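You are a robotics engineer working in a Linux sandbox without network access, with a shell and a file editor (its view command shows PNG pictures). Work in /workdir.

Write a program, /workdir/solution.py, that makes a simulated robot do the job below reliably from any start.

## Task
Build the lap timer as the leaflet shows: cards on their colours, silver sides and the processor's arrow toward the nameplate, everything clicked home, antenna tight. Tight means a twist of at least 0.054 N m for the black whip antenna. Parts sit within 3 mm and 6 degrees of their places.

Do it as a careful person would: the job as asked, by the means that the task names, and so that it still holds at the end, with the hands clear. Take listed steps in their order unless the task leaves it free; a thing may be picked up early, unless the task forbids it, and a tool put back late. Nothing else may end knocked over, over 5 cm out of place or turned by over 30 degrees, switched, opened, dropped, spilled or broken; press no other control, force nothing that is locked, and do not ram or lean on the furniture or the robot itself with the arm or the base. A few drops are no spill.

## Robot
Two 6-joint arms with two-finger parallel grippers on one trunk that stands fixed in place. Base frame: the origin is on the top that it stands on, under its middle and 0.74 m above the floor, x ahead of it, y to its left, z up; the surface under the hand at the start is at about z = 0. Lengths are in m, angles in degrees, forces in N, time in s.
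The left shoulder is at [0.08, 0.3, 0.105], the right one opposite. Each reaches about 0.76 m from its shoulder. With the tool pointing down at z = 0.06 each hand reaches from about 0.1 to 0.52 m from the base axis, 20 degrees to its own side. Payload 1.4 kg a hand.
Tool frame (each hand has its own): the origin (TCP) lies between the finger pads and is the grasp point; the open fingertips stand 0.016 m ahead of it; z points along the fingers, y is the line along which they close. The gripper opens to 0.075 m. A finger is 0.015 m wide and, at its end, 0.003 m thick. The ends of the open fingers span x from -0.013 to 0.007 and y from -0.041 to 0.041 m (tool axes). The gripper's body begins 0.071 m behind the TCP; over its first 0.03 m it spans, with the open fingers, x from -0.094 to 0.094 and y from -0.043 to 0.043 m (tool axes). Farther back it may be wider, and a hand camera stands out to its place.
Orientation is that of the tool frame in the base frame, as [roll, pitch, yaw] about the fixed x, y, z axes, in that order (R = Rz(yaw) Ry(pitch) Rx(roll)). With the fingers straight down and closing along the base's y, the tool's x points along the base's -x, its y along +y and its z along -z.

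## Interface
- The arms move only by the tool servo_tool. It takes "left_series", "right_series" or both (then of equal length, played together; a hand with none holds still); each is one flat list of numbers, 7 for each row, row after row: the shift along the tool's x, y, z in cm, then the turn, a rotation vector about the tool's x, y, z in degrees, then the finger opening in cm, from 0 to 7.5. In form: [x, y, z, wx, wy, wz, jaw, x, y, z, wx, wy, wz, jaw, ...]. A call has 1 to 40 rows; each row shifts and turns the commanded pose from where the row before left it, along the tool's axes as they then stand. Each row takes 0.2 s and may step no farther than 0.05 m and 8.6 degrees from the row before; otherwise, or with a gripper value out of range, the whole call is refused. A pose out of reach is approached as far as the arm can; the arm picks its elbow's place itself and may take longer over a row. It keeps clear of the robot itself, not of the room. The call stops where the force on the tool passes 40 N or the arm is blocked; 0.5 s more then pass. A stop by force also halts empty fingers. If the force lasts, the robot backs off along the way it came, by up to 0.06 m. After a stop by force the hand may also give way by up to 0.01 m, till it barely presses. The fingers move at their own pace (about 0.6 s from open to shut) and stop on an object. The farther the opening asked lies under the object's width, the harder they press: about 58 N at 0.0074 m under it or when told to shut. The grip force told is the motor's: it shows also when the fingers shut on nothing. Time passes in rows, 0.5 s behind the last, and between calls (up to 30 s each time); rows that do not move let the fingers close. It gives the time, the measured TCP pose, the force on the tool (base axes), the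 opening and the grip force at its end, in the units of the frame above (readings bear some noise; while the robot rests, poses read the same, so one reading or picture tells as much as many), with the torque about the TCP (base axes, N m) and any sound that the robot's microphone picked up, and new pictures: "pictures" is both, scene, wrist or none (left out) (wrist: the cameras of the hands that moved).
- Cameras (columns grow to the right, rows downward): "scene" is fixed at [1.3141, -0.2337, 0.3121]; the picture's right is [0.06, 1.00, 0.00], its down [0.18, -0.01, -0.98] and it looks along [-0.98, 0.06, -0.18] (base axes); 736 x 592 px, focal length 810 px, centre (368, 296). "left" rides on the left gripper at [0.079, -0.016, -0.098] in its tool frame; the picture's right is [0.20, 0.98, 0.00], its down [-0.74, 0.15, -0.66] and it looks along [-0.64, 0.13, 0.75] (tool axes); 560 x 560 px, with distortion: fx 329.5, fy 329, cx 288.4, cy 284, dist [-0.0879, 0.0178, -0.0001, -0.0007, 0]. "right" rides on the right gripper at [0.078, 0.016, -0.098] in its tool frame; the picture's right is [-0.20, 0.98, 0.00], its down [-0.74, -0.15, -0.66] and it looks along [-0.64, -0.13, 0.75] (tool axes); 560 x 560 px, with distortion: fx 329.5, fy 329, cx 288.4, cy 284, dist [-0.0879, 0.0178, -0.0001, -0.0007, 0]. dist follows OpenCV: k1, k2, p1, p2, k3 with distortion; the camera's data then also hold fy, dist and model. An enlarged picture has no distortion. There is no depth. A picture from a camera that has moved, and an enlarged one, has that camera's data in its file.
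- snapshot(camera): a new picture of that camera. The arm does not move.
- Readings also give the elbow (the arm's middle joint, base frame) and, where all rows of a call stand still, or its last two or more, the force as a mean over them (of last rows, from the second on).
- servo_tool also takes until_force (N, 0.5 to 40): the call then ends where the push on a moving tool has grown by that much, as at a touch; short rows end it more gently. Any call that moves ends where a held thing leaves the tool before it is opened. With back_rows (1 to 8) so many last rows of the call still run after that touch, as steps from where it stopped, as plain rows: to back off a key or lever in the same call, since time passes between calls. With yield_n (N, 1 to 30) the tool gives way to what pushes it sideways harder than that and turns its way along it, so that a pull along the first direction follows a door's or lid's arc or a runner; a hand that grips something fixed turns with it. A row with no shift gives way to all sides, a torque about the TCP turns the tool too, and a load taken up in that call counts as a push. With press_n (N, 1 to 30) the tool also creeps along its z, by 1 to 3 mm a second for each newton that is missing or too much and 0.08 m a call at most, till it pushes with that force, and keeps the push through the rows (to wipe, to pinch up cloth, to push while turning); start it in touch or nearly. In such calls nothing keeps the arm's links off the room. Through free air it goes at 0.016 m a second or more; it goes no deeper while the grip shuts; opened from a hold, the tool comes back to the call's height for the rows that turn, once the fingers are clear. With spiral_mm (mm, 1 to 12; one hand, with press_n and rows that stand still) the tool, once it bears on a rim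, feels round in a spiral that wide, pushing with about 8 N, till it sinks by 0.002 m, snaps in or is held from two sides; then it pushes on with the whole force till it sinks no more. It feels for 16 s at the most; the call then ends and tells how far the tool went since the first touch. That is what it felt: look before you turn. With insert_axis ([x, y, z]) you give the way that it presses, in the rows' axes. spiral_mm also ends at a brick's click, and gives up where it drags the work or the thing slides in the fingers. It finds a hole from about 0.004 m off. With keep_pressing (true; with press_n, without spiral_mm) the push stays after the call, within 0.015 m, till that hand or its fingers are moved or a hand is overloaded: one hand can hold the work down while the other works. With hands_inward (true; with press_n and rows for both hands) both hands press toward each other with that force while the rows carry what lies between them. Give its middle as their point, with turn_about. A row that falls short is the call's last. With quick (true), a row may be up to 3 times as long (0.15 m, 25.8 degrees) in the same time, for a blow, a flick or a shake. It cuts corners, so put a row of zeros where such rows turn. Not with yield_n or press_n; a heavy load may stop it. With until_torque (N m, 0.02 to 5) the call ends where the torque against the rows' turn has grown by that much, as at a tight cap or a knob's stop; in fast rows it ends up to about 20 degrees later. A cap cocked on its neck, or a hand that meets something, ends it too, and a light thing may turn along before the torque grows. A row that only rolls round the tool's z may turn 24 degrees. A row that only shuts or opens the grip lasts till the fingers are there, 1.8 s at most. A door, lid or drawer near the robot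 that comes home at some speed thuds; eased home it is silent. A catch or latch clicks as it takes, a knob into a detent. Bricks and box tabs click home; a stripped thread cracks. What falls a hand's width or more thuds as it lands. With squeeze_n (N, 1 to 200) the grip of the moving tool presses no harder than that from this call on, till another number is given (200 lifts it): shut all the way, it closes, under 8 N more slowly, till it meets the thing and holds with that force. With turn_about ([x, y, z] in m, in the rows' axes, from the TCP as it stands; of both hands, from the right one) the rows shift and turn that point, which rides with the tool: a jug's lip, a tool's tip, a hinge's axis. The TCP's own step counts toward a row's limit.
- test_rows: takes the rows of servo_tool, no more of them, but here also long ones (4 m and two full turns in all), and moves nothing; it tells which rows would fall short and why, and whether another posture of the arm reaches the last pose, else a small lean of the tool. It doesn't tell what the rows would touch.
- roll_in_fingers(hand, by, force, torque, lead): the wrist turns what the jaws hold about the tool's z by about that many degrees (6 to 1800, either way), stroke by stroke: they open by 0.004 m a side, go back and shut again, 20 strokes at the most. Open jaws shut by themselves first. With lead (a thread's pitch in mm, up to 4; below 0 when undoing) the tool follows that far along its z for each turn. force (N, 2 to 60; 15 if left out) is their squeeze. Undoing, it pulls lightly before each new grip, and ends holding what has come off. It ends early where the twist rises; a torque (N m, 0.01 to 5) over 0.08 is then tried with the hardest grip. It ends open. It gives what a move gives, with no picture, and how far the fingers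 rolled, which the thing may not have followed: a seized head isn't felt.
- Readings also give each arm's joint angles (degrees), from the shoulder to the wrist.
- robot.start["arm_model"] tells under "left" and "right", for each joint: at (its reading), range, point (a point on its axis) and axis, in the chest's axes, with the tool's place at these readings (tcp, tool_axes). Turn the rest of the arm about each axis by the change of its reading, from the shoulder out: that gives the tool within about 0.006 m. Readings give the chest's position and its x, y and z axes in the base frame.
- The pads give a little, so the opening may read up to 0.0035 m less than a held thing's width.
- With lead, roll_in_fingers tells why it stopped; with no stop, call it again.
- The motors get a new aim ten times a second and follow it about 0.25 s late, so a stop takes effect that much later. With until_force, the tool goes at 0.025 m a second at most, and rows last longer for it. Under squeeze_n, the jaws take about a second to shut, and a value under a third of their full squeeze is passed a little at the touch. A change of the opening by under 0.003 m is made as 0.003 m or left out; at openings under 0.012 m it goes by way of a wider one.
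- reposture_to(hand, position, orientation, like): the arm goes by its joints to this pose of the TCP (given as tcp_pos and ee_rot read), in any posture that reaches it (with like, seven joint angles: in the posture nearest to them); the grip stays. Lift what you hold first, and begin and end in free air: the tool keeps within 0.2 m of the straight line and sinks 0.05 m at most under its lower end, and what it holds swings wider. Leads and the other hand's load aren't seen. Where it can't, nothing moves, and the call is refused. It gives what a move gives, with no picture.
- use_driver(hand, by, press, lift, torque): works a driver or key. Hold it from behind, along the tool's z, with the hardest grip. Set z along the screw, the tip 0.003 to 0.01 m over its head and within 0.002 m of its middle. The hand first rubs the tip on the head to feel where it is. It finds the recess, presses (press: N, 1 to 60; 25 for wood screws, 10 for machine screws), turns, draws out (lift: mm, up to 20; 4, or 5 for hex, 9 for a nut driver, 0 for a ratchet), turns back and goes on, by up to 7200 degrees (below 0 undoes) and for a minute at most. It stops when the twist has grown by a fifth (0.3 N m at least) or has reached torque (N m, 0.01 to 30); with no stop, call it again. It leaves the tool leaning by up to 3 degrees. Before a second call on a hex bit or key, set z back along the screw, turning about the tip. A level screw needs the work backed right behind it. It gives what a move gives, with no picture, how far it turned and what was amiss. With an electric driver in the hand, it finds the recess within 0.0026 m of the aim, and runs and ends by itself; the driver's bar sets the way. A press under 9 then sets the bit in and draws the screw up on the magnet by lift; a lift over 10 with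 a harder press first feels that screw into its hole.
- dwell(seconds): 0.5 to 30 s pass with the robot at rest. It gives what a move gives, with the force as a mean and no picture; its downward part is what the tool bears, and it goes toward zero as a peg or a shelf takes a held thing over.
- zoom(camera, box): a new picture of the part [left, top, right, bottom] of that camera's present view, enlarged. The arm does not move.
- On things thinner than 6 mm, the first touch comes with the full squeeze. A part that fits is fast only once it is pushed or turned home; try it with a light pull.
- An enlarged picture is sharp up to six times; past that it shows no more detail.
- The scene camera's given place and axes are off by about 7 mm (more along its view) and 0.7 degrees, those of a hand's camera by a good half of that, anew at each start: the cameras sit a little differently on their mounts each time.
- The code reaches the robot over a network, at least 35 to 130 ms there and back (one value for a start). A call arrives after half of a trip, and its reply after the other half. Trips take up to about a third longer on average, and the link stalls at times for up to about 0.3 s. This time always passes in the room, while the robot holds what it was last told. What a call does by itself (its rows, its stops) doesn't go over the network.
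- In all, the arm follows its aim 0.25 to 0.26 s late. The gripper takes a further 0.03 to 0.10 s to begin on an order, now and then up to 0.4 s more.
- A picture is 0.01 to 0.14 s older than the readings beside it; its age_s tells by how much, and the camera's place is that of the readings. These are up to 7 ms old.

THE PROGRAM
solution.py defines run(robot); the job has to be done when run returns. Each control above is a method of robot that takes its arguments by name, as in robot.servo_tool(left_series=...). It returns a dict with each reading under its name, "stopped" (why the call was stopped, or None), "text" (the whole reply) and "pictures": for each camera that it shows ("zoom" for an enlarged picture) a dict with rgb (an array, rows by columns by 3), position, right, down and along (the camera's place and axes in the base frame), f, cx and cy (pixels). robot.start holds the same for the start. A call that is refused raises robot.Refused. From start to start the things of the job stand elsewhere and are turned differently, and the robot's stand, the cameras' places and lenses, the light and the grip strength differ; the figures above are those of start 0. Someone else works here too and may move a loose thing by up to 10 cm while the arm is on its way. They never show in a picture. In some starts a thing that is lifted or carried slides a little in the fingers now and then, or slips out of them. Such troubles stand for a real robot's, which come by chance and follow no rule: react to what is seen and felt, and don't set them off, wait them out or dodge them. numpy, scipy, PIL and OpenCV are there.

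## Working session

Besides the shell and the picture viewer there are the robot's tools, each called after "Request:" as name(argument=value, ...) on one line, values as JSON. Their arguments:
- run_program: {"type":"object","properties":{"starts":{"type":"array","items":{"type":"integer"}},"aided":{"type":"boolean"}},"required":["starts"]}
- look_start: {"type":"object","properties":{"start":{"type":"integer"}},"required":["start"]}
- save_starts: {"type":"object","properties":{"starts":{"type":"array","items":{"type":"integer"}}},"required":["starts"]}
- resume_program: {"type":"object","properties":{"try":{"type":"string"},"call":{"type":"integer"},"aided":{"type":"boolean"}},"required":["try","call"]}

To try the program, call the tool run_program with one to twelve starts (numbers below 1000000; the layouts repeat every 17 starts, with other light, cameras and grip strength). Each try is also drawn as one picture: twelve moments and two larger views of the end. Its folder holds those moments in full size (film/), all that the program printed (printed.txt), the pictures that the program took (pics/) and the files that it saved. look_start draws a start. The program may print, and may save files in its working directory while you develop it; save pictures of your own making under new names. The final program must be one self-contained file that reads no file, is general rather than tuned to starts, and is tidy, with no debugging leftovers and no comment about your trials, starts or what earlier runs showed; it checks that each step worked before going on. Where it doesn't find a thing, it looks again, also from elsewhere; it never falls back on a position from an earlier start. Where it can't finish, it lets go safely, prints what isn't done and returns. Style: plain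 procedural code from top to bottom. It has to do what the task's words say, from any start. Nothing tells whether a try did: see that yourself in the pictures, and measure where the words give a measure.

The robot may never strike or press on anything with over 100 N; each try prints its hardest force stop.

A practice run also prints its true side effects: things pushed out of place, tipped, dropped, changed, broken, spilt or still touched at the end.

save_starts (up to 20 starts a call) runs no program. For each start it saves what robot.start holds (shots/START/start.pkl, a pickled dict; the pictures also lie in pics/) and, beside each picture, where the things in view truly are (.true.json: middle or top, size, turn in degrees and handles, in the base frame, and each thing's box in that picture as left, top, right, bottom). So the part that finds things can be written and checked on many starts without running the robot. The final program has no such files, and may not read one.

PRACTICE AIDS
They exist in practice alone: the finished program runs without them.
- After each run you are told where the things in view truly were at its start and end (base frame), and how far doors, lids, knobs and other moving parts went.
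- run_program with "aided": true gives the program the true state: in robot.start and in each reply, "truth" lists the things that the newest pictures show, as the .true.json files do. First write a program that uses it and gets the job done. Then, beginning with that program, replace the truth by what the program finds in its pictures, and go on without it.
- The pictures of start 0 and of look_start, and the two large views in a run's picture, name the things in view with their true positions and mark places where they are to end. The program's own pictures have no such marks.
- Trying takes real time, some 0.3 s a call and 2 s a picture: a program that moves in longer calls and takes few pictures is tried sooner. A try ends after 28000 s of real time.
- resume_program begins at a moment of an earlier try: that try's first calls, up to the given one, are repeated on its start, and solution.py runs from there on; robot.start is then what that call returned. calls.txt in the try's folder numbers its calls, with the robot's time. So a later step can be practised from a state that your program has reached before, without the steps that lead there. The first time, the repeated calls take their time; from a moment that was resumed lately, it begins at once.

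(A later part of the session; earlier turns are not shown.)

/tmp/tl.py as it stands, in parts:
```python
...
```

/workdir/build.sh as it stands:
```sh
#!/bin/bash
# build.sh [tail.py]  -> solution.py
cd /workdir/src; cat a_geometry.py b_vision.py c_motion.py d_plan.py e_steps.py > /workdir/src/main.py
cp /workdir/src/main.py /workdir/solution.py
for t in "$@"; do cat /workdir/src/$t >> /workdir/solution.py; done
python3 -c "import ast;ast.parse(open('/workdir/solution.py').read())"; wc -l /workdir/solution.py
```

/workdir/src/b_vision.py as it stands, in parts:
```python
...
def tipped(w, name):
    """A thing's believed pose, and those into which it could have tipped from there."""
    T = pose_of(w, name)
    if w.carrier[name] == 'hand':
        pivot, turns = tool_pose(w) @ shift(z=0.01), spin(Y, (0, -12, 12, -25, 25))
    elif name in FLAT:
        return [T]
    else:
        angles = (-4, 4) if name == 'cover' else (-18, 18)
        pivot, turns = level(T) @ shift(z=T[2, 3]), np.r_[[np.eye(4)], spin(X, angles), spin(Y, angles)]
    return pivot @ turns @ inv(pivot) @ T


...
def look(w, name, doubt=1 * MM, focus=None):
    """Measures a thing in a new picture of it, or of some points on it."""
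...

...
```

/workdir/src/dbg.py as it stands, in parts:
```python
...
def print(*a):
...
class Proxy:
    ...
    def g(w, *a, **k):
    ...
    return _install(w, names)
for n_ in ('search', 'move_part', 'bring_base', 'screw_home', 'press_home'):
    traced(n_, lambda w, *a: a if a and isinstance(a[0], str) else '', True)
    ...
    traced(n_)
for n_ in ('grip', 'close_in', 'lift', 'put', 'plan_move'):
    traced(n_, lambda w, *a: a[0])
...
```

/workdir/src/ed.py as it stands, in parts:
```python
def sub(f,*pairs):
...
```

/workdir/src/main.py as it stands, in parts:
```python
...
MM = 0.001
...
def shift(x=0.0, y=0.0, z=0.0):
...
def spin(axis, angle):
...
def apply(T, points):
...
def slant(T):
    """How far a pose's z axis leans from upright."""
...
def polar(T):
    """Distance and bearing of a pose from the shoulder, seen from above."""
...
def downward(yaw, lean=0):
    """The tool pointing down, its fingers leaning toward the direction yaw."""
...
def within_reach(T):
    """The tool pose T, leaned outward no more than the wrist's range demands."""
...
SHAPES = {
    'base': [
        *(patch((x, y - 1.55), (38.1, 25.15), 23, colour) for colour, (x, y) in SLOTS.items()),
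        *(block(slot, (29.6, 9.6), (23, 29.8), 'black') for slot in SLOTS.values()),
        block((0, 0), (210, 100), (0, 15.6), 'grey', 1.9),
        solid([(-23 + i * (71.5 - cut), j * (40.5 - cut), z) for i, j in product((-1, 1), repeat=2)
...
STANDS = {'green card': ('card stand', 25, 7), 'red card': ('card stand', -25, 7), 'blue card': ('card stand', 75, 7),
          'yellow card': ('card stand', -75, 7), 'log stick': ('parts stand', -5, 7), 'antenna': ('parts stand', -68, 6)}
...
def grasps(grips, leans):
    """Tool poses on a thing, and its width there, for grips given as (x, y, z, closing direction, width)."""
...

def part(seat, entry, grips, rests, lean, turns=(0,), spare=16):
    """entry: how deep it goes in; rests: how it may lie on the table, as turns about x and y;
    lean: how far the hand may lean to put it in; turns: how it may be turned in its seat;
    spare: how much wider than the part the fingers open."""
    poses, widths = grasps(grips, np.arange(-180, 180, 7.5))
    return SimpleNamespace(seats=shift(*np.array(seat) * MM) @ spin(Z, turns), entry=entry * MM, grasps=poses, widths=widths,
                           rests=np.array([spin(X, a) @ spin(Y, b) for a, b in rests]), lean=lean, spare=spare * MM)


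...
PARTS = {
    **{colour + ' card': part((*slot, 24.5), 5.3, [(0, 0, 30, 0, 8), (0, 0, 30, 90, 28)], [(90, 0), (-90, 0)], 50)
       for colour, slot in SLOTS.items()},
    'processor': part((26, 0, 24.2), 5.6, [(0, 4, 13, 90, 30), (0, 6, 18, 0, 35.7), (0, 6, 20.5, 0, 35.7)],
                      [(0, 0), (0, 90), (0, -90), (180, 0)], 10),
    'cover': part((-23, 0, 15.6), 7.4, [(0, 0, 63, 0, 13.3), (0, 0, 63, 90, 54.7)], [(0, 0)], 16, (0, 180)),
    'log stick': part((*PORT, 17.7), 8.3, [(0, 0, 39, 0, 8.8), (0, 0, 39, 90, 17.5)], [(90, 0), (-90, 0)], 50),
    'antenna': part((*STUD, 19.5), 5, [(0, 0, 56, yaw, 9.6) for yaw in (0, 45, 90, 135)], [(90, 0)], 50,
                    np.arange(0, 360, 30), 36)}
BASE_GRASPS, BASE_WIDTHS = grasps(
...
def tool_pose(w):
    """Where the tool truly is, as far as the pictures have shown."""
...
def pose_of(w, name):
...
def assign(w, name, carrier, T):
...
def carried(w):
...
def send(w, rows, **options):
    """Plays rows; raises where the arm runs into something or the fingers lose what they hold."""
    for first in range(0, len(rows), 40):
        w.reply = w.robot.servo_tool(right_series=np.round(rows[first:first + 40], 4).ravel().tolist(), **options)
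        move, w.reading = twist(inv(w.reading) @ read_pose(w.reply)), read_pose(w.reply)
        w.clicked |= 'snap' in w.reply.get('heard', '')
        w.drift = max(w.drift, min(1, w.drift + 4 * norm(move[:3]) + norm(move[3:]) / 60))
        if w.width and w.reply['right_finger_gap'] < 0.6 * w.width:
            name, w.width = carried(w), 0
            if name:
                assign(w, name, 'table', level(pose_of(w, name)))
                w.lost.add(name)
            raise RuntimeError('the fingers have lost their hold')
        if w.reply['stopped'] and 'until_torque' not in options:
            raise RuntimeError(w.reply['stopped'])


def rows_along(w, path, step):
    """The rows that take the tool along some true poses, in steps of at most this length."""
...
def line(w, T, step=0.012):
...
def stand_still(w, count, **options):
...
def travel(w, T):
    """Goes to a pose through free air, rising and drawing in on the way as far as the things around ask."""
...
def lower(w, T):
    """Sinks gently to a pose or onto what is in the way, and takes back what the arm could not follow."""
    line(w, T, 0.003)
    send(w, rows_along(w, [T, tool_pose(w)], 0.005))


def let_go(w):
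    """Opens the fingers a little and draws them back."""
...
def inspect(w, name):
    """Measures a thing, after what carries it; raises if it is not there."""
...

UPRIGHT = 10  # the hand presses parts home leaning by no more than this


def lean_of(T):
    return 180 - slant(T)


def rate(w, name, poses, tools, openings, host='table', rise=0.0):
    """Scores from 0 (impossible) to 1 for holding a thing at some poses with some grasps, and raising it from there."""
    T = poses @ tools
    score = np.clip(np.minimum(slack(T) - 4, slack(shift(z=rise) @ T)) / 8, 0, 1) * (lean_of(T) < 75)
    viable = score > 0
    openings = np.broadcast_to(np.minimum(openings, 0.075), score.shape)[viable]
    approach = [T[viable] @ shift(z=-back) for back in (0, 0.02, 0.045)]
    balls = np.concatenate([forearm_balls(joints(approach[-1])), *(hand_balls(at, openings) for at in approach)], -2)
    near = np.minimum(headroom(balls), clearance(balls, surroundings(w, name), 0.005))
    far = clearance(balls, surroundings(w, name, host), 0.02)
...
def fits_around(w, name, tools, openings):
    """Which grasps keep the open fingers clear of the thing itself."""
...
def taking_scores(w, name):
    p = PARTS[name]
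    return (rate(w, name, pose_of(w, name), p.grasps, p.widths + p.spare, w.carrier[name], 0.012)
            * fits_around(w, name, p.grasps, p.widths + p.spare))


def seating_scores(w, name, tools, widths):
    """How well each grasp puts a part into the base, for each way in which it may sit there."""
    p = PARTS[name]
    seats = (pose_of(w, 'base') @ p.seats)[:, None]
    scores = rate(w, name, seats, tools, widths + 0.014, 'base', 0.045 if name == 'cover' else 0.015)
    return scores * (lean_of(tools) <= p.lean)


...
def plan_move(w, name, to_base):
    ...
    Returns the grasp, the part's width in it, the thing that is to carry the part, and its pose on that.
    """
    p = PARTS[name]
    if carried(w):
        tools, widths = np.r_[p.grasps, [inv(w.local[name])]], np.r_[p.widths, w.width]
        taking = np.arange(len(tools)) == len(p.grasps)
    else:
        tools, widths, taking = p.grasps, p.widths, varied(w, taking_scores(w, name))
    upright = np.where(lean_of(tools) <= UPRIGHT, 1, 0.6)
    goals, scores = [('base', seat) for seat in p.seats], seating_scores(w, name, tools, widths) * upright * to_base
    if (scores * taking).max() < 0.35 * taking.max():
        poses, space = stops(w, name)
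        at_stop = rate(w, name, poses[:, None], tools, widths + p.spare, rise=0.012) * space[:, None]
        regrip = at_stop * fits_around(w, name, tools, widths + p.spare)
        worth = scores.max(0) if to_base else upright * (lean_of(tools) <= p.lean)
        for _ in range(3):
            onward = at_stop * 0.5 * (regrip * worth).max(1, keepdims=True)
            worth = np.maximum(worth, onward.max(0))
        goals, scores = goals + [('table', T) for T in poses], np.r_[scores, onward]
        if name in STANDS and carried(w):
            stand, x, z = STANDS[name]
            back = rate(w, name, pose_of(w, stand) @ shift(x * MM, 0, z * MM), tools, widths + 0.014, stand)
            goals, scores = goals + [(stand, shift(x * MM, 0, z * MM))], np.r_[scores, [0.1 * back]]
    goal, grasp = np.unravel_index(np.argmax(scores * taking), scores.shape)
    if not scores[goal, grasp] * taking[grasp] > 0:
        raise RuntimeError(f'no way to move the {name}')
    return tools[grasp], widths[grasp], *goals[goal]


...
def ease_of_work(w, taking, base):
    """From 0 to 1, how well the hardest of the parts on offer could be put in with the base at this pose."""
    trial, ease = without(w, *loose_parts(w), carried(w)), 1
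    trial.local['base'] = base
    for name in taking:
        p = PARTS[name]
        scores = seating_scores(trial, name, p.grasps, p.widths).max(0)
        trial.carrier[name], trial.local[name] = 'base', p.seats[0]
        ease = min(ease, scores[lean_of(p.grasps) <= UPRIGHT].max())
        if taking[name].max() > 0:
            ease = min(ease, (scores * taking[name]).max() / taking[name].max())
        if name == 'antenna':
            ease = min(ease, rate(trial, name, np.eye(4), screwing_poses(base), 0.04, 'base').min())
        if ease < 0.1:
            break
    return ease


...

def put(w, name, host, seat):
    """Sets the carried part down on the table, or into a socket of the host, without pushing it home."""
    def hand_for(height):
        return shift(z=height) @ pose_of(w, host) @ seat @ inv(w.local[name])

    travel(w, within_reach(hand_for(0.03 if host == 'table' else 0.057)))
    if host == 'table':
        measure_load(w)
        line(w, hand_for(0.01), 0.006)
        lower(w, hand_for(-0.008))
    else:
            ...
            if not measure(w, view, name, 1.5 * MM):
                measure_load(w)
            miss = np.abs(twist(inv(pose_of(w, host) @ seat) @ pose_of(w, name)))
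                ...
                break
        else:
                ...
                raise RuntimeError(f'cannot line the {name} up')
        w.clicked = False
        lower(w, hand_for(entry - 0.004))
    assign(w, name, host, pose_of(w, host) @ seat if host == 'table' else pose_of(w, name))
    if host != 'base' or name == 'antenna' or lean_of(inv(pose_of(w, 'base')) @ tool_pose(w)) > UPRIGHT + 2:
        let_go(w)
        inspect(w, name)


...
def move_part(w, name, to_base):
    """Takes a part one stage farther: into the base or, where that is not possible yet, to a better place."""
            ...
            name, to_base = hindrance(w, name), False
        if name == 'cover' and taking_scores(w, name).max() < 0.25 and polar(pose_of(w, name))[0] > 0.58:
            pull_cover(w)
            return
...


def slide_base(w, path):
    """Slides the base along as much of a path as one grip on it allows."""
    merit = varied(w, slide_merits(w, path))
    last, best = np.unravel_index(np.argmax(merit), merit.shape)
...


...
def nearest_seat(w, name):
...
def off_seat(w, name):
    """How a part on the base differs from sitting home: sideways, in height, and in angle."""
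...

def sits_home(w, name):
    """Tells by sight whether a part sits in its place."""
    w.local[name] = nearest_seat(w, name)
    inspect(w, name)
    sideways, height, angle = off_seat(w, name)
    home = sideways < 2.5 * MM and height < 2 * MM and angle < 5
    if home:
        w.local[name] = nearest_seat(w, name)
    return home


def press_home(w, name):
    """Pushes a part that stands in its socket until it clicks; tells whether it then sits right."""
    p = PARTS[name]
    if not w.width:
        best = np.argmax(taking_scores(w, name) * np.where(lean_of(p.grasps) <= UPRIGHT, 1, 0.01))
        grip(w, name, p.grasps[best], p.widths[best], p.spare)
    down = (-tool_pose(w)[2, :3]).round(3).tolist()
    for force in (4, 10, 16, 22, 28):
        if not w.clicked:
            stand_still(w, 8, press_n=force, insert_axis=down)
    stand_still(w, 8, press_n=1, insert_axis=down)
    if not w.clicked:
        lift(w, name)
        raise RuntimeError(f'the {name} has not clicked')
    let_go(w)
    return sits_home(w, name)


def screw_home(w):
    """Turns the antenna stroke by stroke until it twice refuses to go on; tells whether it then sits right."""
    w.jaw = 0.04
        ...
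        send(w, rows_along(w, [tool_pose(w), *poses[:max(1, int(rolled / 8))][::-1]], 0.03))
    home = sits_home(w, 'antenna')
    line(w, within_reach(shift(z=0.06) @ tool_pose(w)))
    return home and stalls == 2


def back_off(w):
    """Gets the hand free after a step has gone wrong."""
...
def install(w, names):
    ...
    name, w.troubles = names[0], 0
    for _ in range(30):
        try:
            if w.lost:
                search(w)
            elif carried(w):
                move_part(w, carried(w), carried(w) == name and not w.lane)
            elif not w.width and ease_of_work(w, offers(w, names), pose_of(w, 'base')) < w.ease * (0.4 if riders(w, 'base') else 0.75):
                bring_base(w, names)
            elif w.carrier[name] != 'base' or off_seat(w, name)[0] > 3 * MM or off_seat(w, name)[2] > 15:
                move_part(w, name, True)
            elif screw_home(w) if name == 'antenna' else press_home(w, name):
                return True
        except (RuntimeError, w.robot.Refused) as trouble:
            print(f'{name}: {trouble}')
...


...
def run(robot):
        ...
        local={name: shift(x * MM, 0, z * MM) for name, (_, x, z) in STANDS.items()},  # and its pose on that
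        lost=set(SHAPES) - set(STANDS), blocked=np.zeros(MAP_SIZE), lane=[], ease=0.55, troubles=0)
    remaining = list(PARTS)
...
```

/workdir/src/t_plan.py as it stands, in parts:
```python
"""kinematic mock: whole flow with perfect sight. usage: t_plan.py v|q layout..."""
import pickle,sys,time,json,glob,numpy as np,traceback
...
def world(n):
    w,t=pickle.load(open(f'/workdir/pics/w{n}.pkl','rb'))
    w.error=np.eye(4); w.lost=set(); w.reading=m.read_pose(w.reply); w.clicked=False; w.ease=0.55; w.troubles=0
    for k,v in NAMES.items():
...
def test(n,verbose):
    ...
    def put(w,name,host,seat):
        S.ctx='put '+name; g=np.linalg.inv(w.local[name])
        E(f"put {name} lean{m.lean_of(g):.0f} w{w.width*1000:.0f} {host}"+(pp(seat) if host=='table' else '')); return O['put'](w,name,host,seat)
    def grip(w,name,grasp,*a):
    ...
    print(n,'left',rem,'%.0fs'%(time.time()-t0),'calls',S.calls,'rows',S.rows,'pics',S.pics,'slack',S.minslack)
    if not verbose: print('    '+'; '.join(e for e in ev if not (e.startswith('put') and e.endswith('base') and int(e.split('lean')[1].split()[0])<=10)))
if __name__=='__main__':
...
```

```bash
cd /workdir/src; ../build.sh dbg.py; sed -n 305,324p a_geometry.py; OMP_NUM_THREADS=1 python3 /tmp/tl.py
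```

```text
1574 /workdir/solution.py


def headroom(balls):
    """The least height of each set of balls over the table."""
    return (balls[..., 2] - balls[..., 3]).min(-1)


# -------------------------------------------------------------------------- what is known so far

def read_pose(reply, hand='right'):
    return frame(reply[hand + '_tcp_pos'], Rotation.from_euler('xyz', reply[hand + '_ee_rot'], degrees=True).as_matrix())


def unrolled(T):
    """The frame of the arm's last link before the roll; in it, the readings' error changes least."""
    return T @ shift(-TOOL[0, 3]) @ spin(Z, -joints(T)[..., 5])


def corrected(T, error):
    link = unrolled(T)
3 log stick r505 b59 w9/-15:0.54 w9/-23:0.85 w18/-23:0.85 w9/-30:0.80 w18/-30:0.80 w9/-38:0.75 w18/-38:0.75 w9/-45:0.70 w18/-45:0.70 w9/-53:0.65
3 antenna r558 b63 w10/-38:0.06 w10/45:0.06 w10/-45:0.52 w10/-53:0.65 w10/-53:0.14 w10/-60:0.60 w10/-60:0.43
11 log stick r515 b56 w9/-23:0.85 w18/-23:0.85 w9/-30:0.80 w18/-30:0.80 w9/-38:0.75 w18/-38:0.75 w9/-45:0.70 w18/-45:0.70 w9/-53:0.65 w18/-53:0.65
11 antenna r565 b60 w10/-38:0.34 w10/-45:0.70 w10/-45:0.13 w10/-53:0.65 w10/-53:0.46 w10/-60:0.60 w10/-60:0.60
```

```bash
cd /workdir; cat pr.py; python3 pr.py 025_start1 025_start2 025_start3 025_start4 025_start5 025_start6 024_start0 2>&1 | cut -c1-220 | head -80
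```

```text
import re,sys
for run in sys.argv[1:]:
    L=open(f'/workdir/runs/{run}/log.txt').read().split('\n')
    for i,l in enumerate(L):
        if l.startswith('>press_home'):
            name=l.split("'")[1]
            # last look of this part before pressing
            j=i
            while 'press_n' not in L[j] and j<len(L)-1: j+=1
            k=j
            while f'look {name}' not in L[k]: k-=1
            m=re.search(r'est \[(.*?)\] true \[(.*?)\] yaw (\S+) tilt (\S+)',L[k]); 
            k0=k
            while '->' not in L[k0] or '#' not in L[k0]: k0-=1
            z0=int(re.search(r'-> \(\S+?,\S+?,(\d+)',L[k0]).group(1)); out=[]
            while k<len(L) and not re.search(r'>let_go|>lift|PRINT',L[k]):
                g=re.search(r"j\d+ (\{'press_n': (\d+).*\})? ?-> \(\S+?,\S+?,(\d+).*F\[(.*?)\]",L[k])
                if g:
                    F=[float(x) for x in g.group(4).split()]
                    out.append(f"{g.group(2) or '-'}:{int(g.group(3))-z0}({F[2]:.0f}){'S' if 'snap' in L[k] else ''}")
                k+=1
            print(run[4:],name[:6],'|',' '.join(m.group(1).split()),'|',' '.join(m.group(2).split()),m.group(4),'|',' '.join(out))
start1 red ca | -70.2 19. 50.9 | -69.8 19.3 51. 0.2/1 | -:-4(3) -:-4(-2) 4:-5(5) 10:-6(9) 16:-9(15)S 1:-9(5)
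start1 blue c | -23.8 19.1 49.6 | -23. 19.3 50. 0.2/0 | -:-2(2) -:-2(2) 4:-3(7) 10:-8(9)S 1:-7(5)
start1 yellow | -24.2 -18.7 52.5 | -22.9 -19. 52. 0.1/1 | -:-4(2) -:-4(-2) 4:-6(5) 10:-10(9)S 1:-10(5)
start1 green  | -69.8 -18.9 49.8 | -69.7 -19. 50. 0.2/0 | -:-3(2) -:-3(-1) 4:-5(4) 10:-9(9)S 1:-9(5)
start1 proces | 26.2 0.1 45.2 | 25.6 -0.2 46. 0.2/0 | -:-9(-0) -:-10(0) 4:-12(7) 10:-12(10) 16:-13(17) 22:-14(20)S 1:-14(8)
start2 red ca | -70.2 19. 51.4 | -70.7 18.9 52. 0.2/0 | -:-4(3) -:-4(2) 4:-5(5) 10:-7(9) 16:-11(16)S 1:-10(6)
start2 blue c | -23.6 18.9 50.3 | -23.9 19. 50. 0.5/2 | -:-3(2) -:-3(-1) 4:-6(5) 10:-10(9)S 1:-9(5)
start2 yellow | -23.8 -18.7 51.9 | -24.2 -18.4 52. 0.1/0 | -:-4(2) -:-4(-1) 4:-7(6) 10:-11(9)S 1:-10(5)
start2 green  | -69.6 -18.5 51.1 | -69.7 -19. 52. 0.1/0 | -:-3(1) -:-3(2) 4:-6(3) 10:-10(9)S 1:-10(6)
start2 proces | 25.7 -0.1 44.3 | 24.7 -0.6 45. 0.4/1 | -:-9(-0) -:-9(0) 4:-10(7) 10:-11(11) 16:-12(15) 22:-13(21)S 1:-12(5)
start3 red ca | -69.9 19.1 50. | -69.7 19.2 50. 0.2/0 | -:-3(2) -:-2(-1) 4:-4(5) 10:-9(9)S 1:-8(5)
start3 blue c | -24.2 18.6 50.7 | -22.7 18.4 53. 0.3/0 | -:-3(0) -:-2(-1) 4:-8(6) 10:-11(8)S 1:-11(6)
start3 yellow | -23.7 -19.2 49.8 | -24.3 -19.6 49. 0.2/0 | -:-3(2) -:-2(-0) 4:-3(5) 10:-8(11)S 1:-8(5)
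start3 green  | -69.6 -19.2 50.2 | -69.3 -18.8 51. 0.2/0 | -:-4(2) -:-4(-2) 4:-6(5) 10:-9(10)S 1:-9(5)
start3 proces | 25.9 0.2 44.8 | 26. 0.5 46. 0.3/0 | -:-8(0) -:-9(-0) 4:-11(8) 10:-11(13) 16:-11(18) 22:-12(23)S 1:-12(8)
start3 cover | -22.7 -0.2 61.2 | -23. -0.6 60. 0.1/0 | -:-7(0) -:-7(-3) 4:-8(6) 10:-8(11) 16:-9(15) 22:-10(21)S 1:-9(6)
start4 red ca | -70.4 19.3 50.1 | -69.7 19.4 50. 0.1/3 | -:-4(0) -:-3(0) 4:-4(3) 10:-9(9)S 1:-8(6)
start4 blue c | -24.1 19.3 50.9 | -24. 19.5 51. 0.2/1 | -:-5(0) -:-5(2) 4:-6(5) 10:-6(9) 16:-7(16) 22:-11(20)S 1:-10(8)
start4 yellow | -23.8 -18.8 52. | -24.7 -19. 51. 0.1/3 | -:-5(2) -:-5(2) 4:-6(4) 10:-8(10) 16:-10(16)S 1:-10(7)
start4 green  | -70.3 -18.9 53.2 | -70.4 -19.1 52. 0.4/2 | -:-5(4) -:-5(1) 4:-6(6) 10:-8(9) 16:-11(15)S 1:-10(7)
start4 proces | 26. 0.4 42.2 | 26.5 0.4 43. 0.2/1 | -:-5(2) -:-5(-1) 4:-8(6) 10:-8(11) 16:-9(16) 22:-10(21)S 1:-9(6)
start4 cover | -23.3 -0.6 63.2 | -23.5 -0.9 61. 0.3/0 | -:-9(4) -:-8(2) 4:-9(6) 10:-9(10) 16:-10(15) 22:-11(21) 28:-13(25)S 1:-12(7)
start4 log st | 81.4 -26.3 52.3 | 81.8 -25.6 50. 0.1/1 | -:-3(4) -:-3(1) 4:-5(5) 10:-7(11) 16:-11(17)S 1:-10(6)
start5 red ca | -70. 19.3 50.1 | -70.4 19.4 50. 0.0/3 | -:-2(2) -:-2(-1) 4:-3(6) 10:-3(10) 16:-4(16) 22:-6(20) 28:-7(26) 1:-4(9)
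start5 red ca | -69.7 19.4 51.4 | -69.5 19.7 51. 0.1/3 | -:-4(3) -:-3(0) 4:-6(5) 10:-7(11) 16:-10(17)S 1:-9(7)
start5 blue c | -23.8 19.3 50.6 | -24.8 19.2 50. 0.3/2 | -:-3(4) -:-3(2) 4:-4(5) 10:-6(10) 16:-7(17) 22:-11(22)S 1:-9(8)
start5 yellow | -24. -18.3 49.7 | -23.9 -18.8 49. 0.0/2 | -:-1(5) -:-1(-1) 4:-2(5) 10:-4(10) 16:-8(15)S 1:-7(6)
start5 green  | -69.8 -19.8 50. | -70.5 -18.9 49. 0.0/1 | -:-2(1) -:-1(1) 4:-4(4) 10:-6(7) 16:-9(15)S 1:-9(7)
start5 proces | 25.7 0.8 42. | 25.7 0.7 43. 0.1/1 | -:-5(0) -:-4(-1) 4:-9(6) 10:-9(11) 16:-10(16) 22:-12(22)S 1:-11(6)
start6 red ca | -69.6 18.1 52.5 | -69.3 18.8 53. 0.2/1 | -:-6(3) -:-5(0) 4:-7(5) 10:-9(11) 16:-13(16)S 1:-12(7)
start6 blue c | -23.9 18.6 52.1 | -23.3 18.6 52. 0.3/1 | -:-5(3) -:-5(-3) 4:-5(5) 10:-7(10) 16:-8(16) 22:-12(21)S 1:-11(7)
start6 yellow | -22.2 -18.2 53.2 | -18.7 -19.3 46. 3.8/20 | -:0(1) 4:0(5) 10:0(11) 16:-1(16) 22:-1(21) 28:-4(26) 1:-1(8)
start6 yellow | -24.6 -18.7 51.9 | -20.7 -19.4 46. 0.3/18 | -:0(9) -:0(4) 4:0(7) 10:0(11) 16:-1(16) 22:-1(21) 28:-4(27) 1:0(8)
start6 yellow | -24.2 -18.4 53.8 | -19.7 -19.3 46. 0.3/19 | -:0(16) -:0(10) 4:0(7) 10:0(11) 16:-1(17) 22:-1(21) 28:-5(25) 1:0(8)
start6 yellow | -23.9 -19.3 58.1 | -16.6 -20.3 50. 0.3/12 | -:-3(32) -:0(25) 4:3(10) 10:3(12) 16:3(17) 22:2(22) 28:-2(29) 1:3(9)
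start6 yellow | -24.3 -18.7 52.7 | -21.7 -19.4 47. 0.2/13 | -:-3(5) -:-3(2) 4:-3(6) 10:-3(11) 16:-3(14) 22:-4(23) 28:-7(27) 1:-3(8)
start6 yellow | -23.7 -19.1 50. | -20.7 -19.4 46. 0.2/16 | -:-1(4) -:0(0) 4:-1(7) 10:-1(10) 16:-1(16) 22:-2(21) 28:-5(28) 1:-1(9)
start6 yellow | -23.9 -19.1 53.1 | -20.7 -19.4 47. 0.1/19 | -:-1(7) -:-1(2) 4:-1(6) 10:-1(10) 16:-2(17) 22:-2(22) 28:-7(26) 1:-2(8)
start6 yellow | -23.8 -18.8 54.6 | -19.7 -19.3 46. 0.7/18 | -:-1(22) -:0(14) 4:0(8) 10:0(13) 16:0(17) 22:-1(22) 28:-5(26) 1:-1(8)
start6 yellow | -23.8 -18.9 53.2 | -21.7 -19.4 47. 0.4/12 | -:-2(5) -:-1(1) 4:-2(6) 10:-2(11) 16:-3(17) 22:-3(21) 28:-7(27) 1:-3(9)
start0 red ca | -70.7 19.7 49.8 | -69.3 18.4 48. 0.4/2 | -:-1(6) -:0(-0) 4:-1(6) 10:-1(12) 16:-2(17) 22:-3(23) 28:-6(28) 1:-2(8)
start0 red ca | -69.2 18.9 52.1 | -69.3 18.4 52. 0.2/1 | -:-5(2) -:-5(-1) 4:-7(8) 10:-11(11)S 1:-11(6)
start0 blue c | -23.4 19. 50.3 | -23.3 19.1 51. 0.5/1 | -:-4(3) -:-4(3) 4:-5(5) 10:-9(11)S 1:-9(6)
start0 yellow | -23.7 -18.7 50.3 | -24. -18.4 51. 0.1/2 | -:-3(3) -:-3(1) 4:-5(6) 10:-7(12) 16:-10(16)S 1:-9(8)
start0 green  | -70. -19.3 50.4 | -70. -19.1 51. 0.5/1 | -:-3(2) -:-3(-2) 4:-5(6) 10:-9(10)S 1:-9(5)
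start0 proces | 26.4 0.1 41.9 | 26.2 0.7 42. 0.4/1 | -:-6(0) -:-6(-1) 4:-7(5) 10:-8(11) 16:-8(17) 22:-10(22)S 1:-8(5)
start0 cover | -22. -0.4 61.8 | -21.9 -0.7 60. 0.2/0 | -:-5(-0) -:-5(-2) 4:-8(8) 10:-8(11) 16:-10(15)S 1:-10(6)
start0 log st | 80.8 -26.2 51.8 | 81.3 -24.7 52. 0.3/1 | -:-4(2) -:-3(0) 4:-7(6) 10:-9(9) 16:-14(16)S 1:-13(8)
```

```bash
cd /workdir/src; cp -r /workdir/src /workdir/src_ctx5; cat > /tmp/e1.py <<'EOF'
from ed import sub
sub('a_geometry.py',
'''def part(seat, entry, grips, rests, lean, turns=(0,), spare=16):
    """entry: how deep it goes in; rests: how it may lie on the table, as turns about x and y;
    lean: how far the hand may lean to put it in; turns: how it may be turned in its seat;
    spare: how much wider than the part the fingers open."""
    poses, widths = grasps(grips, np.arange(-180, 180, 7.5))
    return SimpleNamespace(seats=shift(*np.array(seat) * MM) @ spin(Z, turns), entry=entry * MM, grasps=poses, widths=widths,
                           rests=np.array([spin(X, a) @ spin(Y, b) for a, b in rests]), lean=lean, spare=spare * MM)
''',
'''def part(seat, entry, grips, rests, turns=(0,), spare=16):
    """entry: how deep it goes in; rests: how it may lie on the table, as turns about x and y;
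    turns: how it may be turned in its seat; spare: how much wider than the part the fingers open."""
    poses, widths = grasps(grips, np.arange(-180, 180, 7.5))
    return SimpleNamespace(seats=shift(*np.array(seat) * MM) @ spin(Z, turns), entry=entry * MM, grasps=poses, widths=widths,
                           rests=np.array([spin(X, a) @ spin(Y, b) for a, b in rests]), spare=spare * MM)
''',
"[(90, 0), (-90, 0)], 50)\n       for", "[(90, 0), (-90, 0)])\n       for",
"(180, 0)], 10),", "(180, 0)]),",
"[(0, 0)], 16, (0, 180))", "[(0, 0)], (0, 180))",
"[(90, 0), (-90, 0)], 50),", "[(90, 0), (-90, 0)]),",
"[(90, 0)], 50,\n", "[(90, 0)],\n")
sub('b_vision.py',
"spin(Y, (0, -12, 12, -25, 25))", "spin(Y, (0, -12, 12, -25, 25, -45, 45))")
sub('c_motion.py',
"if w.reply['stopped'] and 'until_torque' not in options:", "if w.reply['stopped'] and not {'until_force', 'until_torque'} & set(options):",
'''    """Sinks gently to a pose or onto what is in the way, and takes back what the arm could not follow."""
    line(w, T, 0.003)
    send(w, rows_along(w, [T, tool_pose(w)], 0.005))
''',
'''    """Sinks gently to a pose or onto what is in the way, and takes back the depth that the arm could not follow."""
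    line(w, T, 0.003)
    line(w, shift(z=max(0, tool_pose(w)[2, 3] - T[2, 3])) @ tool_pose(w), 0.005)
''')
sub('d_plan.py',
'''UPRIGHT = 10  # the hand presses parts home leaning by no more than this


def lean_of(T):
    return 180 - slant(T)
''',
'''def lean_of(T):
    return 180 - slant(T)


def straightness(name, tools):
    """From 0 to 1, how well each grasp serves to put a part in.

    The wrist is soft, so a push runs along the line from the wrist to the part: that line should be upright.
    """
    if name == 'antenna':  # it is only stood on its stud with this grasp
        return np.interp(lean_of(tools), (10, 54, 58), (1, 0.6, 0))
    return np.interp(lean_of(tools @ spin(Y, 12.5)), (5, 13, 20, 24), (1, 0.85, 0.5, 0))
''',
'''            * fits_around(w, name, p.grasps, p.widths + p.spare))
''',
'''            * fits_around(w, name, p.grasps, p.widths + p.spare) * np.where(p.widths < 1.5 * p.widths.min(), 1, 0.7))
''',
"    return scores * (lean_of(tools) <= p.lean)\n", "    return scores * straightness(name, tools)\n",
'''    upright = np.where(lean_of(tools) <= UPRIGHT, 1, 0.6)
    goals, scores = [('base', seat) for seat in p.seats], seating_scores(w, name, tools, widths) * upright * to_base
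''',
'''    goals, scores = [('base', seat) for seat in p.seats], seating_scores(w, name, tools, widths) * to_base
''',
'''        at_stop = rate(w, name, poses[:, None], tools, widths + p.spare, rise=0.012) * space[:, None]
        regrip = at_stop * fits_around(w, name, tools, widths + p.spare)
        worth = scores.max(0) if to_base else upright * (lean_of(tools) <= p.lean)
        for _ in range(3):
            onward = at_stop * 0.5 * (regrip * worth).max(1, keepdims=True)
            worth = np.maximum(worth, onward.max(0))
        goals, scores = goals + [('table', T) for T in poses], np.r_[scores, onward]
        if name in STANDS and carried(w):
            stand, x, z = STANDS[name]
            back = rate(w, name, pose_of(w, stand) @ shift(x * MM, 0, z * MM), tools, widths + 0.014, stand)
            goals, scores = goals + [(stand, shift(x * MM, 0, z * MM))], np.r_[scores, [0.1 * back]]
''',
'''        goals += [('table', T) for T in poses]
        at_stop = rate(w, name, poses[:, None], tools, widths + p.spare, rise=0.012) * space[:, None]
        if name in STANDS:
            stand, x, z = STANDS[name]
            slots = shift(x * MM, 0, z * MM) @ spin(Z, (0, 180))
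            goals += [(stand, T) for T in slots]
            at_stop = np.r_[at_stop, rate(w, name, pose_of(w, stand) @ slots[:, None], tools, widths + p.spare, stand, 0.015)]
        regrip = at_stop * fits_around(w, name, tools, widths + p.spare)
        worth = np.maximum(scores.max(0), 0.01 * straightness(name, tools))
        for _ in range(3):
            onward = at_stop * 0.5 * (regrip * worth).max(1, keepdims=True)
            worth = np.maximum(worth, onward.max(0))
        scores = np.r_[scores, onward]
''',
"        ease = min(ease, scores[lean_of(p.grasps) <= UPRIGHT].max())\n", "        ease = min(ease, scores.max())\n")
sub('e_steps.py',
'''def put(w, name, host, seat):
    """Sets the carried part down on the table, or into a socket of the host, without pushing it home."""
''',
'''def press_home(w, name):
    """Pushes the carried part into its socket, harder and harder, until it clicks."""
    down = (-tool_pose(w)[2, :3]).round(3).tolist()
    for force in (4, 10, 16, 22, 27, 30, 30):
        if not w.clicked:
            stand_still(w, 8, press_n=force, insert_axis=down)
    stand_still(w, 8, press_n=1, insert_axis=down)
    if not w.clicked:
        raise RuntimeError(f'the {name} has not clicked')
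    w.fast.add(name)


def put(w, name, host, seat):
    """Sets the carried part down on the table or on a stand, or puts it into the base."""
''',
'''        w.clicked = False
        lower(w, hand_for(entry - 0.004))
    assign(w, name, host, pose_of(w, host) @ seat if host == 'table' else pose_of(w, name))
    if host != 'base' or name == 'antenna' or lean_of(inv(pose_of(w, 'base')) @ tool_pose(w)) > UPRIGHT + 2:
        let_go(w)
        inspect(w, name)
''',
'''        if host == 'base' and name != 'antenna':
            w.clicked = False
            line(w, hand_for(entry - 0.004), 0.003)
            press_home(w, name)
        else:
            lower(w, hand_for(entry - 0.004 if host == 'base' else -0.003))
    w.carrier[name], w.local[name] = host, seat
    let_go(w)
    if name not in w.fast:
        inspect(w, name)
''',
'''        if name == 'cover' and taking_scores(w, name).max() < 0.25 and polar(pose_of(w, name))[0] > 0.58:
''',
'''        steep = lean_of(PARTS[name].grasps) < 55 + 5 * w.troubles
        if name == 'cover' and polar(pose_of(w, name))[0] > 0.58 and taking_scores(w, name)[steep].max() < 0.2:
''',
'''        slide_base(w, path)
    w.lane = []
''','''        slide_base(w, path)
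''')
s=open('e_steps.py').read()
a=s.index('def sits_home'); b=s.index('def screw_home')
s=s[:a]+'''def sits_home(w, name):
    """Tells by sight whether a part sits in its place."""
    seat = w.local[name] = nearest_seat(w, name)
    inspect(w, 'base')
    seen = look(w, name, 1.5 * MM)
    sideways, height, angle = off_seat(w, name)
    w.local[name] = seat
    return seen and sideways < 2.5 * MM and height < 2 * MM and angle < 5


def confirm(w, name):
    """Makes sure by sight that a part that has clicked is home, if need be from another side."""
    if not sits_home(w, name):
        T = shift(z=0.1) @ pose_of(w, name)
        travel(w, within_reach(shift(*T[:3, 3]) @ downward(polar(T)[1] + w.random.uniform(-100, 100))))
        raise RuntimeError(f'the {name} does not look to be home')


'''+s[b:]
open('e_steps.py','w').write(s)
sub('e_steps.py',
'''    for _ in range(30):
        try:
''','''    for _ in range(30):
        w.lane = w.lane if carried(w) else []
        try:
''',
'''            elif not w.width and ease_of_work(''','''            elif name in w.fast:
                confirm(w, name)
                return True
            elif ease_of_work(''',
'''            elif w.carrier[name] != 'base' or off_seat(w, name)[0] > 3 * MM or off_seat(w, name)[2] > 15:
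                move_part(w, name, True)
            elif screw_home(w) if name == 'antenna' else press_home(w, name):
                return True
''','''            elif w.carrier[name] != 'base' or off_seat(w, name)[0] > 3 * MM or off_seat(w, name)[2] > 15:
                move_part(w, name, True)
            else:
                screw_home(w)
''',
'''    """Turns the antenna stroke by stroke until it twice refuses to go on; tells whether it then sits right."""''',
'''    """Turns the antenna stroke by stroke until it twice refuses to go on."""''',
'''    home = sits_home(w, 'antenna')
    line(w, within_reach(shift(z=0.06) @ tool_pose(w)))
    return home and stalls == 2
''','''    line(w, within_reach(shift(z=0.06) @ tool_pose(w)))
    if stalls < 2:
        raise RuntimeError('the antenna has not come tight')
    w.fast.add('antenna')
''',
"lost=set(SHAPES) - set(STANDS), blocked", "lost=set(SHAPES) - set(STANDS), fast=set(), blocked")
sub('dbg.py', "for n_ in ('search', 'move_part', 'bring_base', 'screw_home', 'press_home'):", "for n_ in ('search', 'move_part', 'bring_base', 'screw_home', 'confirm'):",
"for n_ in ('grip', 'close_in', 'lift', 'put', 'plan_move'):", "for n_ in ('grip', 'close_in', 'lift', 'put', 'plan_move', 'press_home'):")
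sub('t_plan.py', "w.troubles=0", "w.troubles=0; w.fast=set()", 'lean{m.lean_of(g):.0f} w', 'lean{np.degrees(np.arcsin(g[2,0])):.0f}/{m.lean_of(g):.0f} w',
"int(e.split('lean')[1].split()[0])<=10", "int(e.split('/')[1].split()[0])<=8 and (' w8 ' in e or 'card' not in e)")
EOF
python3 /tmp/e1.py; ../build.sh dbg.py; python3 - <<'EOF'
import main as m, numpy as np
p=m.PARTS['red card']; s=m.straightness('red card',p.grasps); i=np.flatnonzero(s)[:7]
print(np.degrees(np.arcsin(p.grasps[i,2,0])).round(), s[i].round(2))
W=m.apply(p.grasps[i],np.array([[-0.044,0,-0.2]]))[:,0]-p.grasps[i,:3,3]; print(np.degrees(np.arccos(W[:,2]/np.linalg.norm(W,axis=1))).round())
EOF
grep -n "screw_home" -A70 /workdir/runs/025_start4/log.txt | tail -75 | cut -c1-200 | tail -32
```

```text
1574 /workdir/solution.py
750-  #549 t662 1r [0. 0. 0. 0. 0. 0.] j40  -> (292,-372,86 h72 s178) g40.3 F[1.5 0.5 0.2] Mz-0.02 sl20  
751-  #550 t668 24r [ -13.9   -0.3    0.1    1.    -0.8 -190.9] j40  -> (297,-379,85 h-98 s178) g40.3 F[ 4.6 -0.7  2.6] Mz-0.06 sl20  
752-  >close_in base 
753-    #551 t668 2r [-2.2 -0.6 -0.8 -0.  -0.6 -0.7] j40  -> (296,-377,84 h-97 s177) g40.3 F[-1.6 -0.2  0.2] Mz-0.01 sl19  
754-    #552 look base d1 dr1.00 q 0.60 0.60 OK [ 0.2  0.2  0.  -0.  -0.   0.2] | err [-0.9  9.3 -0.1] yaw -0.4 tilt 0.0/0
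755-    #553 t670 2r [-1.1 -1.7 -1.   0.4 -0.2 -0.1] j40  -> (298,-377,85 h-97 s178) g40.3 F[-1.2 -0.4 -0.8] Mz-0.02 sl19  
756-    #554 look base d1 dr0.17 q 0.58 0.58 OK [-0.3 -0.2 -0.1 -0.  -0.   0.1] | err [-0.8  9.4 -0.1] yaw -0.4 tilt 0.0/0
757-    #555 t672 2r [-0.7 -0.9 -0.1  0.1 -0.2  0. ] j40  -> (299,-376,86 h-97 s178) g40.3 F[-2.7  0.3 -2.2] Mz0.02 sl19  
758-    #556 look base d1 dr0.17 q 0.57 0.57 OK [ 0.1 -0.  -0.2 -0.  -0.  -0.1] | err [-0.8  9.4 -0.1] yaw -0.5 tilt 0.0/0
759-    #557 t674 2r [ 0.2  1.   1.4 -0.2  0.1  0.2] j40  -> (300,-376,86 h-97 s178) g40.3 F[0.4 0.3 1. ] Mz-0.01 sl19  
760-    #558 look base d1 dr0.16 q 0.56 0.56 OK [-0.2  0.  -0.   0.   0.  -0. ] | err [-0.7  9.4 -0.1] yaw -0.5 tilt 0.0/0
761-    #559 t675 2r [ 0.2  1.   1.2 -0.3  0.1  0.3] j40  -> (299,-376,86 h-97 s178) g40.3 F[0.8 0.2 0.4] Mz0.04 sl19  
762-    #560 look base d1 dr0.16 q 0.57 0.57 OK [ 0.5  0.4  0.   0.  -0.  -0.1] | err [-0.9  9.2 -0.1] yaw -0.5 tilt 0.0/0
763-    #561 t677 1r [0 0 0 0 0 0] j0  -> (298,-376,85 h-97 s178) g8.4 F[ 1.1 -0.5  1.7] Mz0.03 sl20  
764-  #562 t683 24r [ 10.1   0.4   1.2  -0.7   0.1 192. ] j0 {'until_torque': 0.15} -> (294,-372,82 h71 s178) g8.4 F[ 5.1 -0.6 -0.7] Mz0.08 sl20  
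765-  #563 t685 1r [0. 0. 0. 0. 0. 0.] j40  -> (294,-372,82 h71 s178) g39.4 F[ 2.   0.3 -0.2] Mz-0.01 sl20  
766-  #564 t690 24r [ -14.8   -1.6   -3.5    0.8   -1.2 -192. ] j40  -> (295,-380,87 h-98 s177) g39.4 F[5.1 0.  1.2] Mz-0.07 sl19  
767-  >close_in base 
768-    #565 t691 2r [-2.8 -2.8  1.6  0.4 -0.8 -0.7] j40  -> (296,-378,86 h-97 s177) g39.4 F[-0.3  0.5  0.4] Mz-0.05 sl19  
769-    #566 look base d1 dr1.00 q 0.60 0.60 OK [-0.4  0.3  0.2 -0.1  0.1  0.1] | err [-0.9  9.2 -0.1] yaw -0.5 tilt 0.0/0
770-    #567 t693 2r [-1.4 -1.8  0.9  0.2 -0.5 -0.1] j40  -> (299,-376,86 h-96 s178) g39.4 F[-0.2 -0.7  0.3] Mz-0.05 sl20  
771-    #568 look base d1 dr0.18 q 0.56 0.56 OK [-0.1 -0.7 -0.1 -0.1 -0.   0. ] | err [-0.9  9.5 -0.1] yaw -0.5 tilt 0.0/0
772-    #569 t694 1r [0 0 0 0 0 0] j0  -> (298,-376,85 h-97 s178) g8.4 F[ 0.2 -0.7  1.8] Mz0.00 sl20  
773-  #570 t700 24r [ 10.6   0.4   1.   -0.6   0.1 192. ] j0 {'until_torque': 0.15} -> (295,-372,83 h72 s178) g8.4 F[3.8 0.3 0.1] Mz0.05 sl20  
774-  #571 t702 1r [0. 0. 0. 0. 0. 0.] j40  -> (293,-374,83 h72 s177) g40.3 F[ 0.1  1.2 -0.4] Mz-0.03 sl20  
775-  #572 t707 24r [ -12.9   -1.3   -2.6    0.7   -1.1 -191.3] j40  -> (297,-378,86 h-97 s178) g40.3 F[2.5 1.4 1.7] Mz-0.08 sl20  
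776-  >close_in base 
777-    #573 t708 2r [-1.2 -1.   0.8 -0.3 -0.6 -0.7] j40  -> (296,-378,86 h-96 s178) g40.3 F[1.  0.6 1.8] Mz-0.08 sl19  
778-    #574 look base d1 dr1.00 q 0.61 0.61 OK [ 0.7  2.   0.2  0.2 -0.1 -0. ] | err [-0.9  9.4 -0.1] yaw -1.5 tilt 0.0/0
779-    #575 t710 2r [ 0.  -1.5  0.1  0.1  0.   0.3] j40  -> (297,-377,84 h-96 s177) g40.3 F[-1.2  0.2  0.2] Mz0.05 sl19  
780-    #576 look base d1 dr0.16 q 0.57 0.57 OK [-0.  -0.7 -0.3  0.  -0.   0.1] | err [-0.9  9.8 -0.1] yaw -1.5 tilt 0.0/0
781-    #577 t711 2r [-0.1 -1.  -1.2  0.3  0.   0.2] j40  -> (299,-378,85 h-96 s178) g40.3 F[ 0.8  0.9 -0.5] Mz-0.02 sl19  Traceback (most recent call last):
  File "/tmp/e1.py", line 1, in <module>
    from ed import sub
ModuleNotFoundError: No module named 'ed'
Traceback (most recent call last):
  File "<stdin>", line 2, in <module>
AttributeError: module 'main' has no attribute 'straightness'
```

```bash
cd /workdir/src; PYTHONPATH=. python3 /tmp/e1.py; ../build.sh dbg.py; python3 - <<'EOF'
import main as m, numpy as np
p=m.PARTS['red card']; s=m.straightness('red card',p.grasps); i=np.flatnonzero(s)[:7]
print(np.degrees(np.arcsin(p.grasps[i,2,0])).round(), s[i].round(2))
W=m.apply(p.grasps[i],np.array([[-0.044,0,-0.2]]))[:,0]-p.grasps[i,:3,3]; print(np.degrees(np.arccos(W[:,2]/np.linalg.norm(W,axis=1))).round())
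EOF
```

```text
1591 /workdir/solution.py
[  7.  -0.  -7. -15. -23. -30.   7.] [0.5  0.86 1.   1.   0.91 0.63 0.5 ]
[20. 12.  5.  3. 10. 18. 20.]
```

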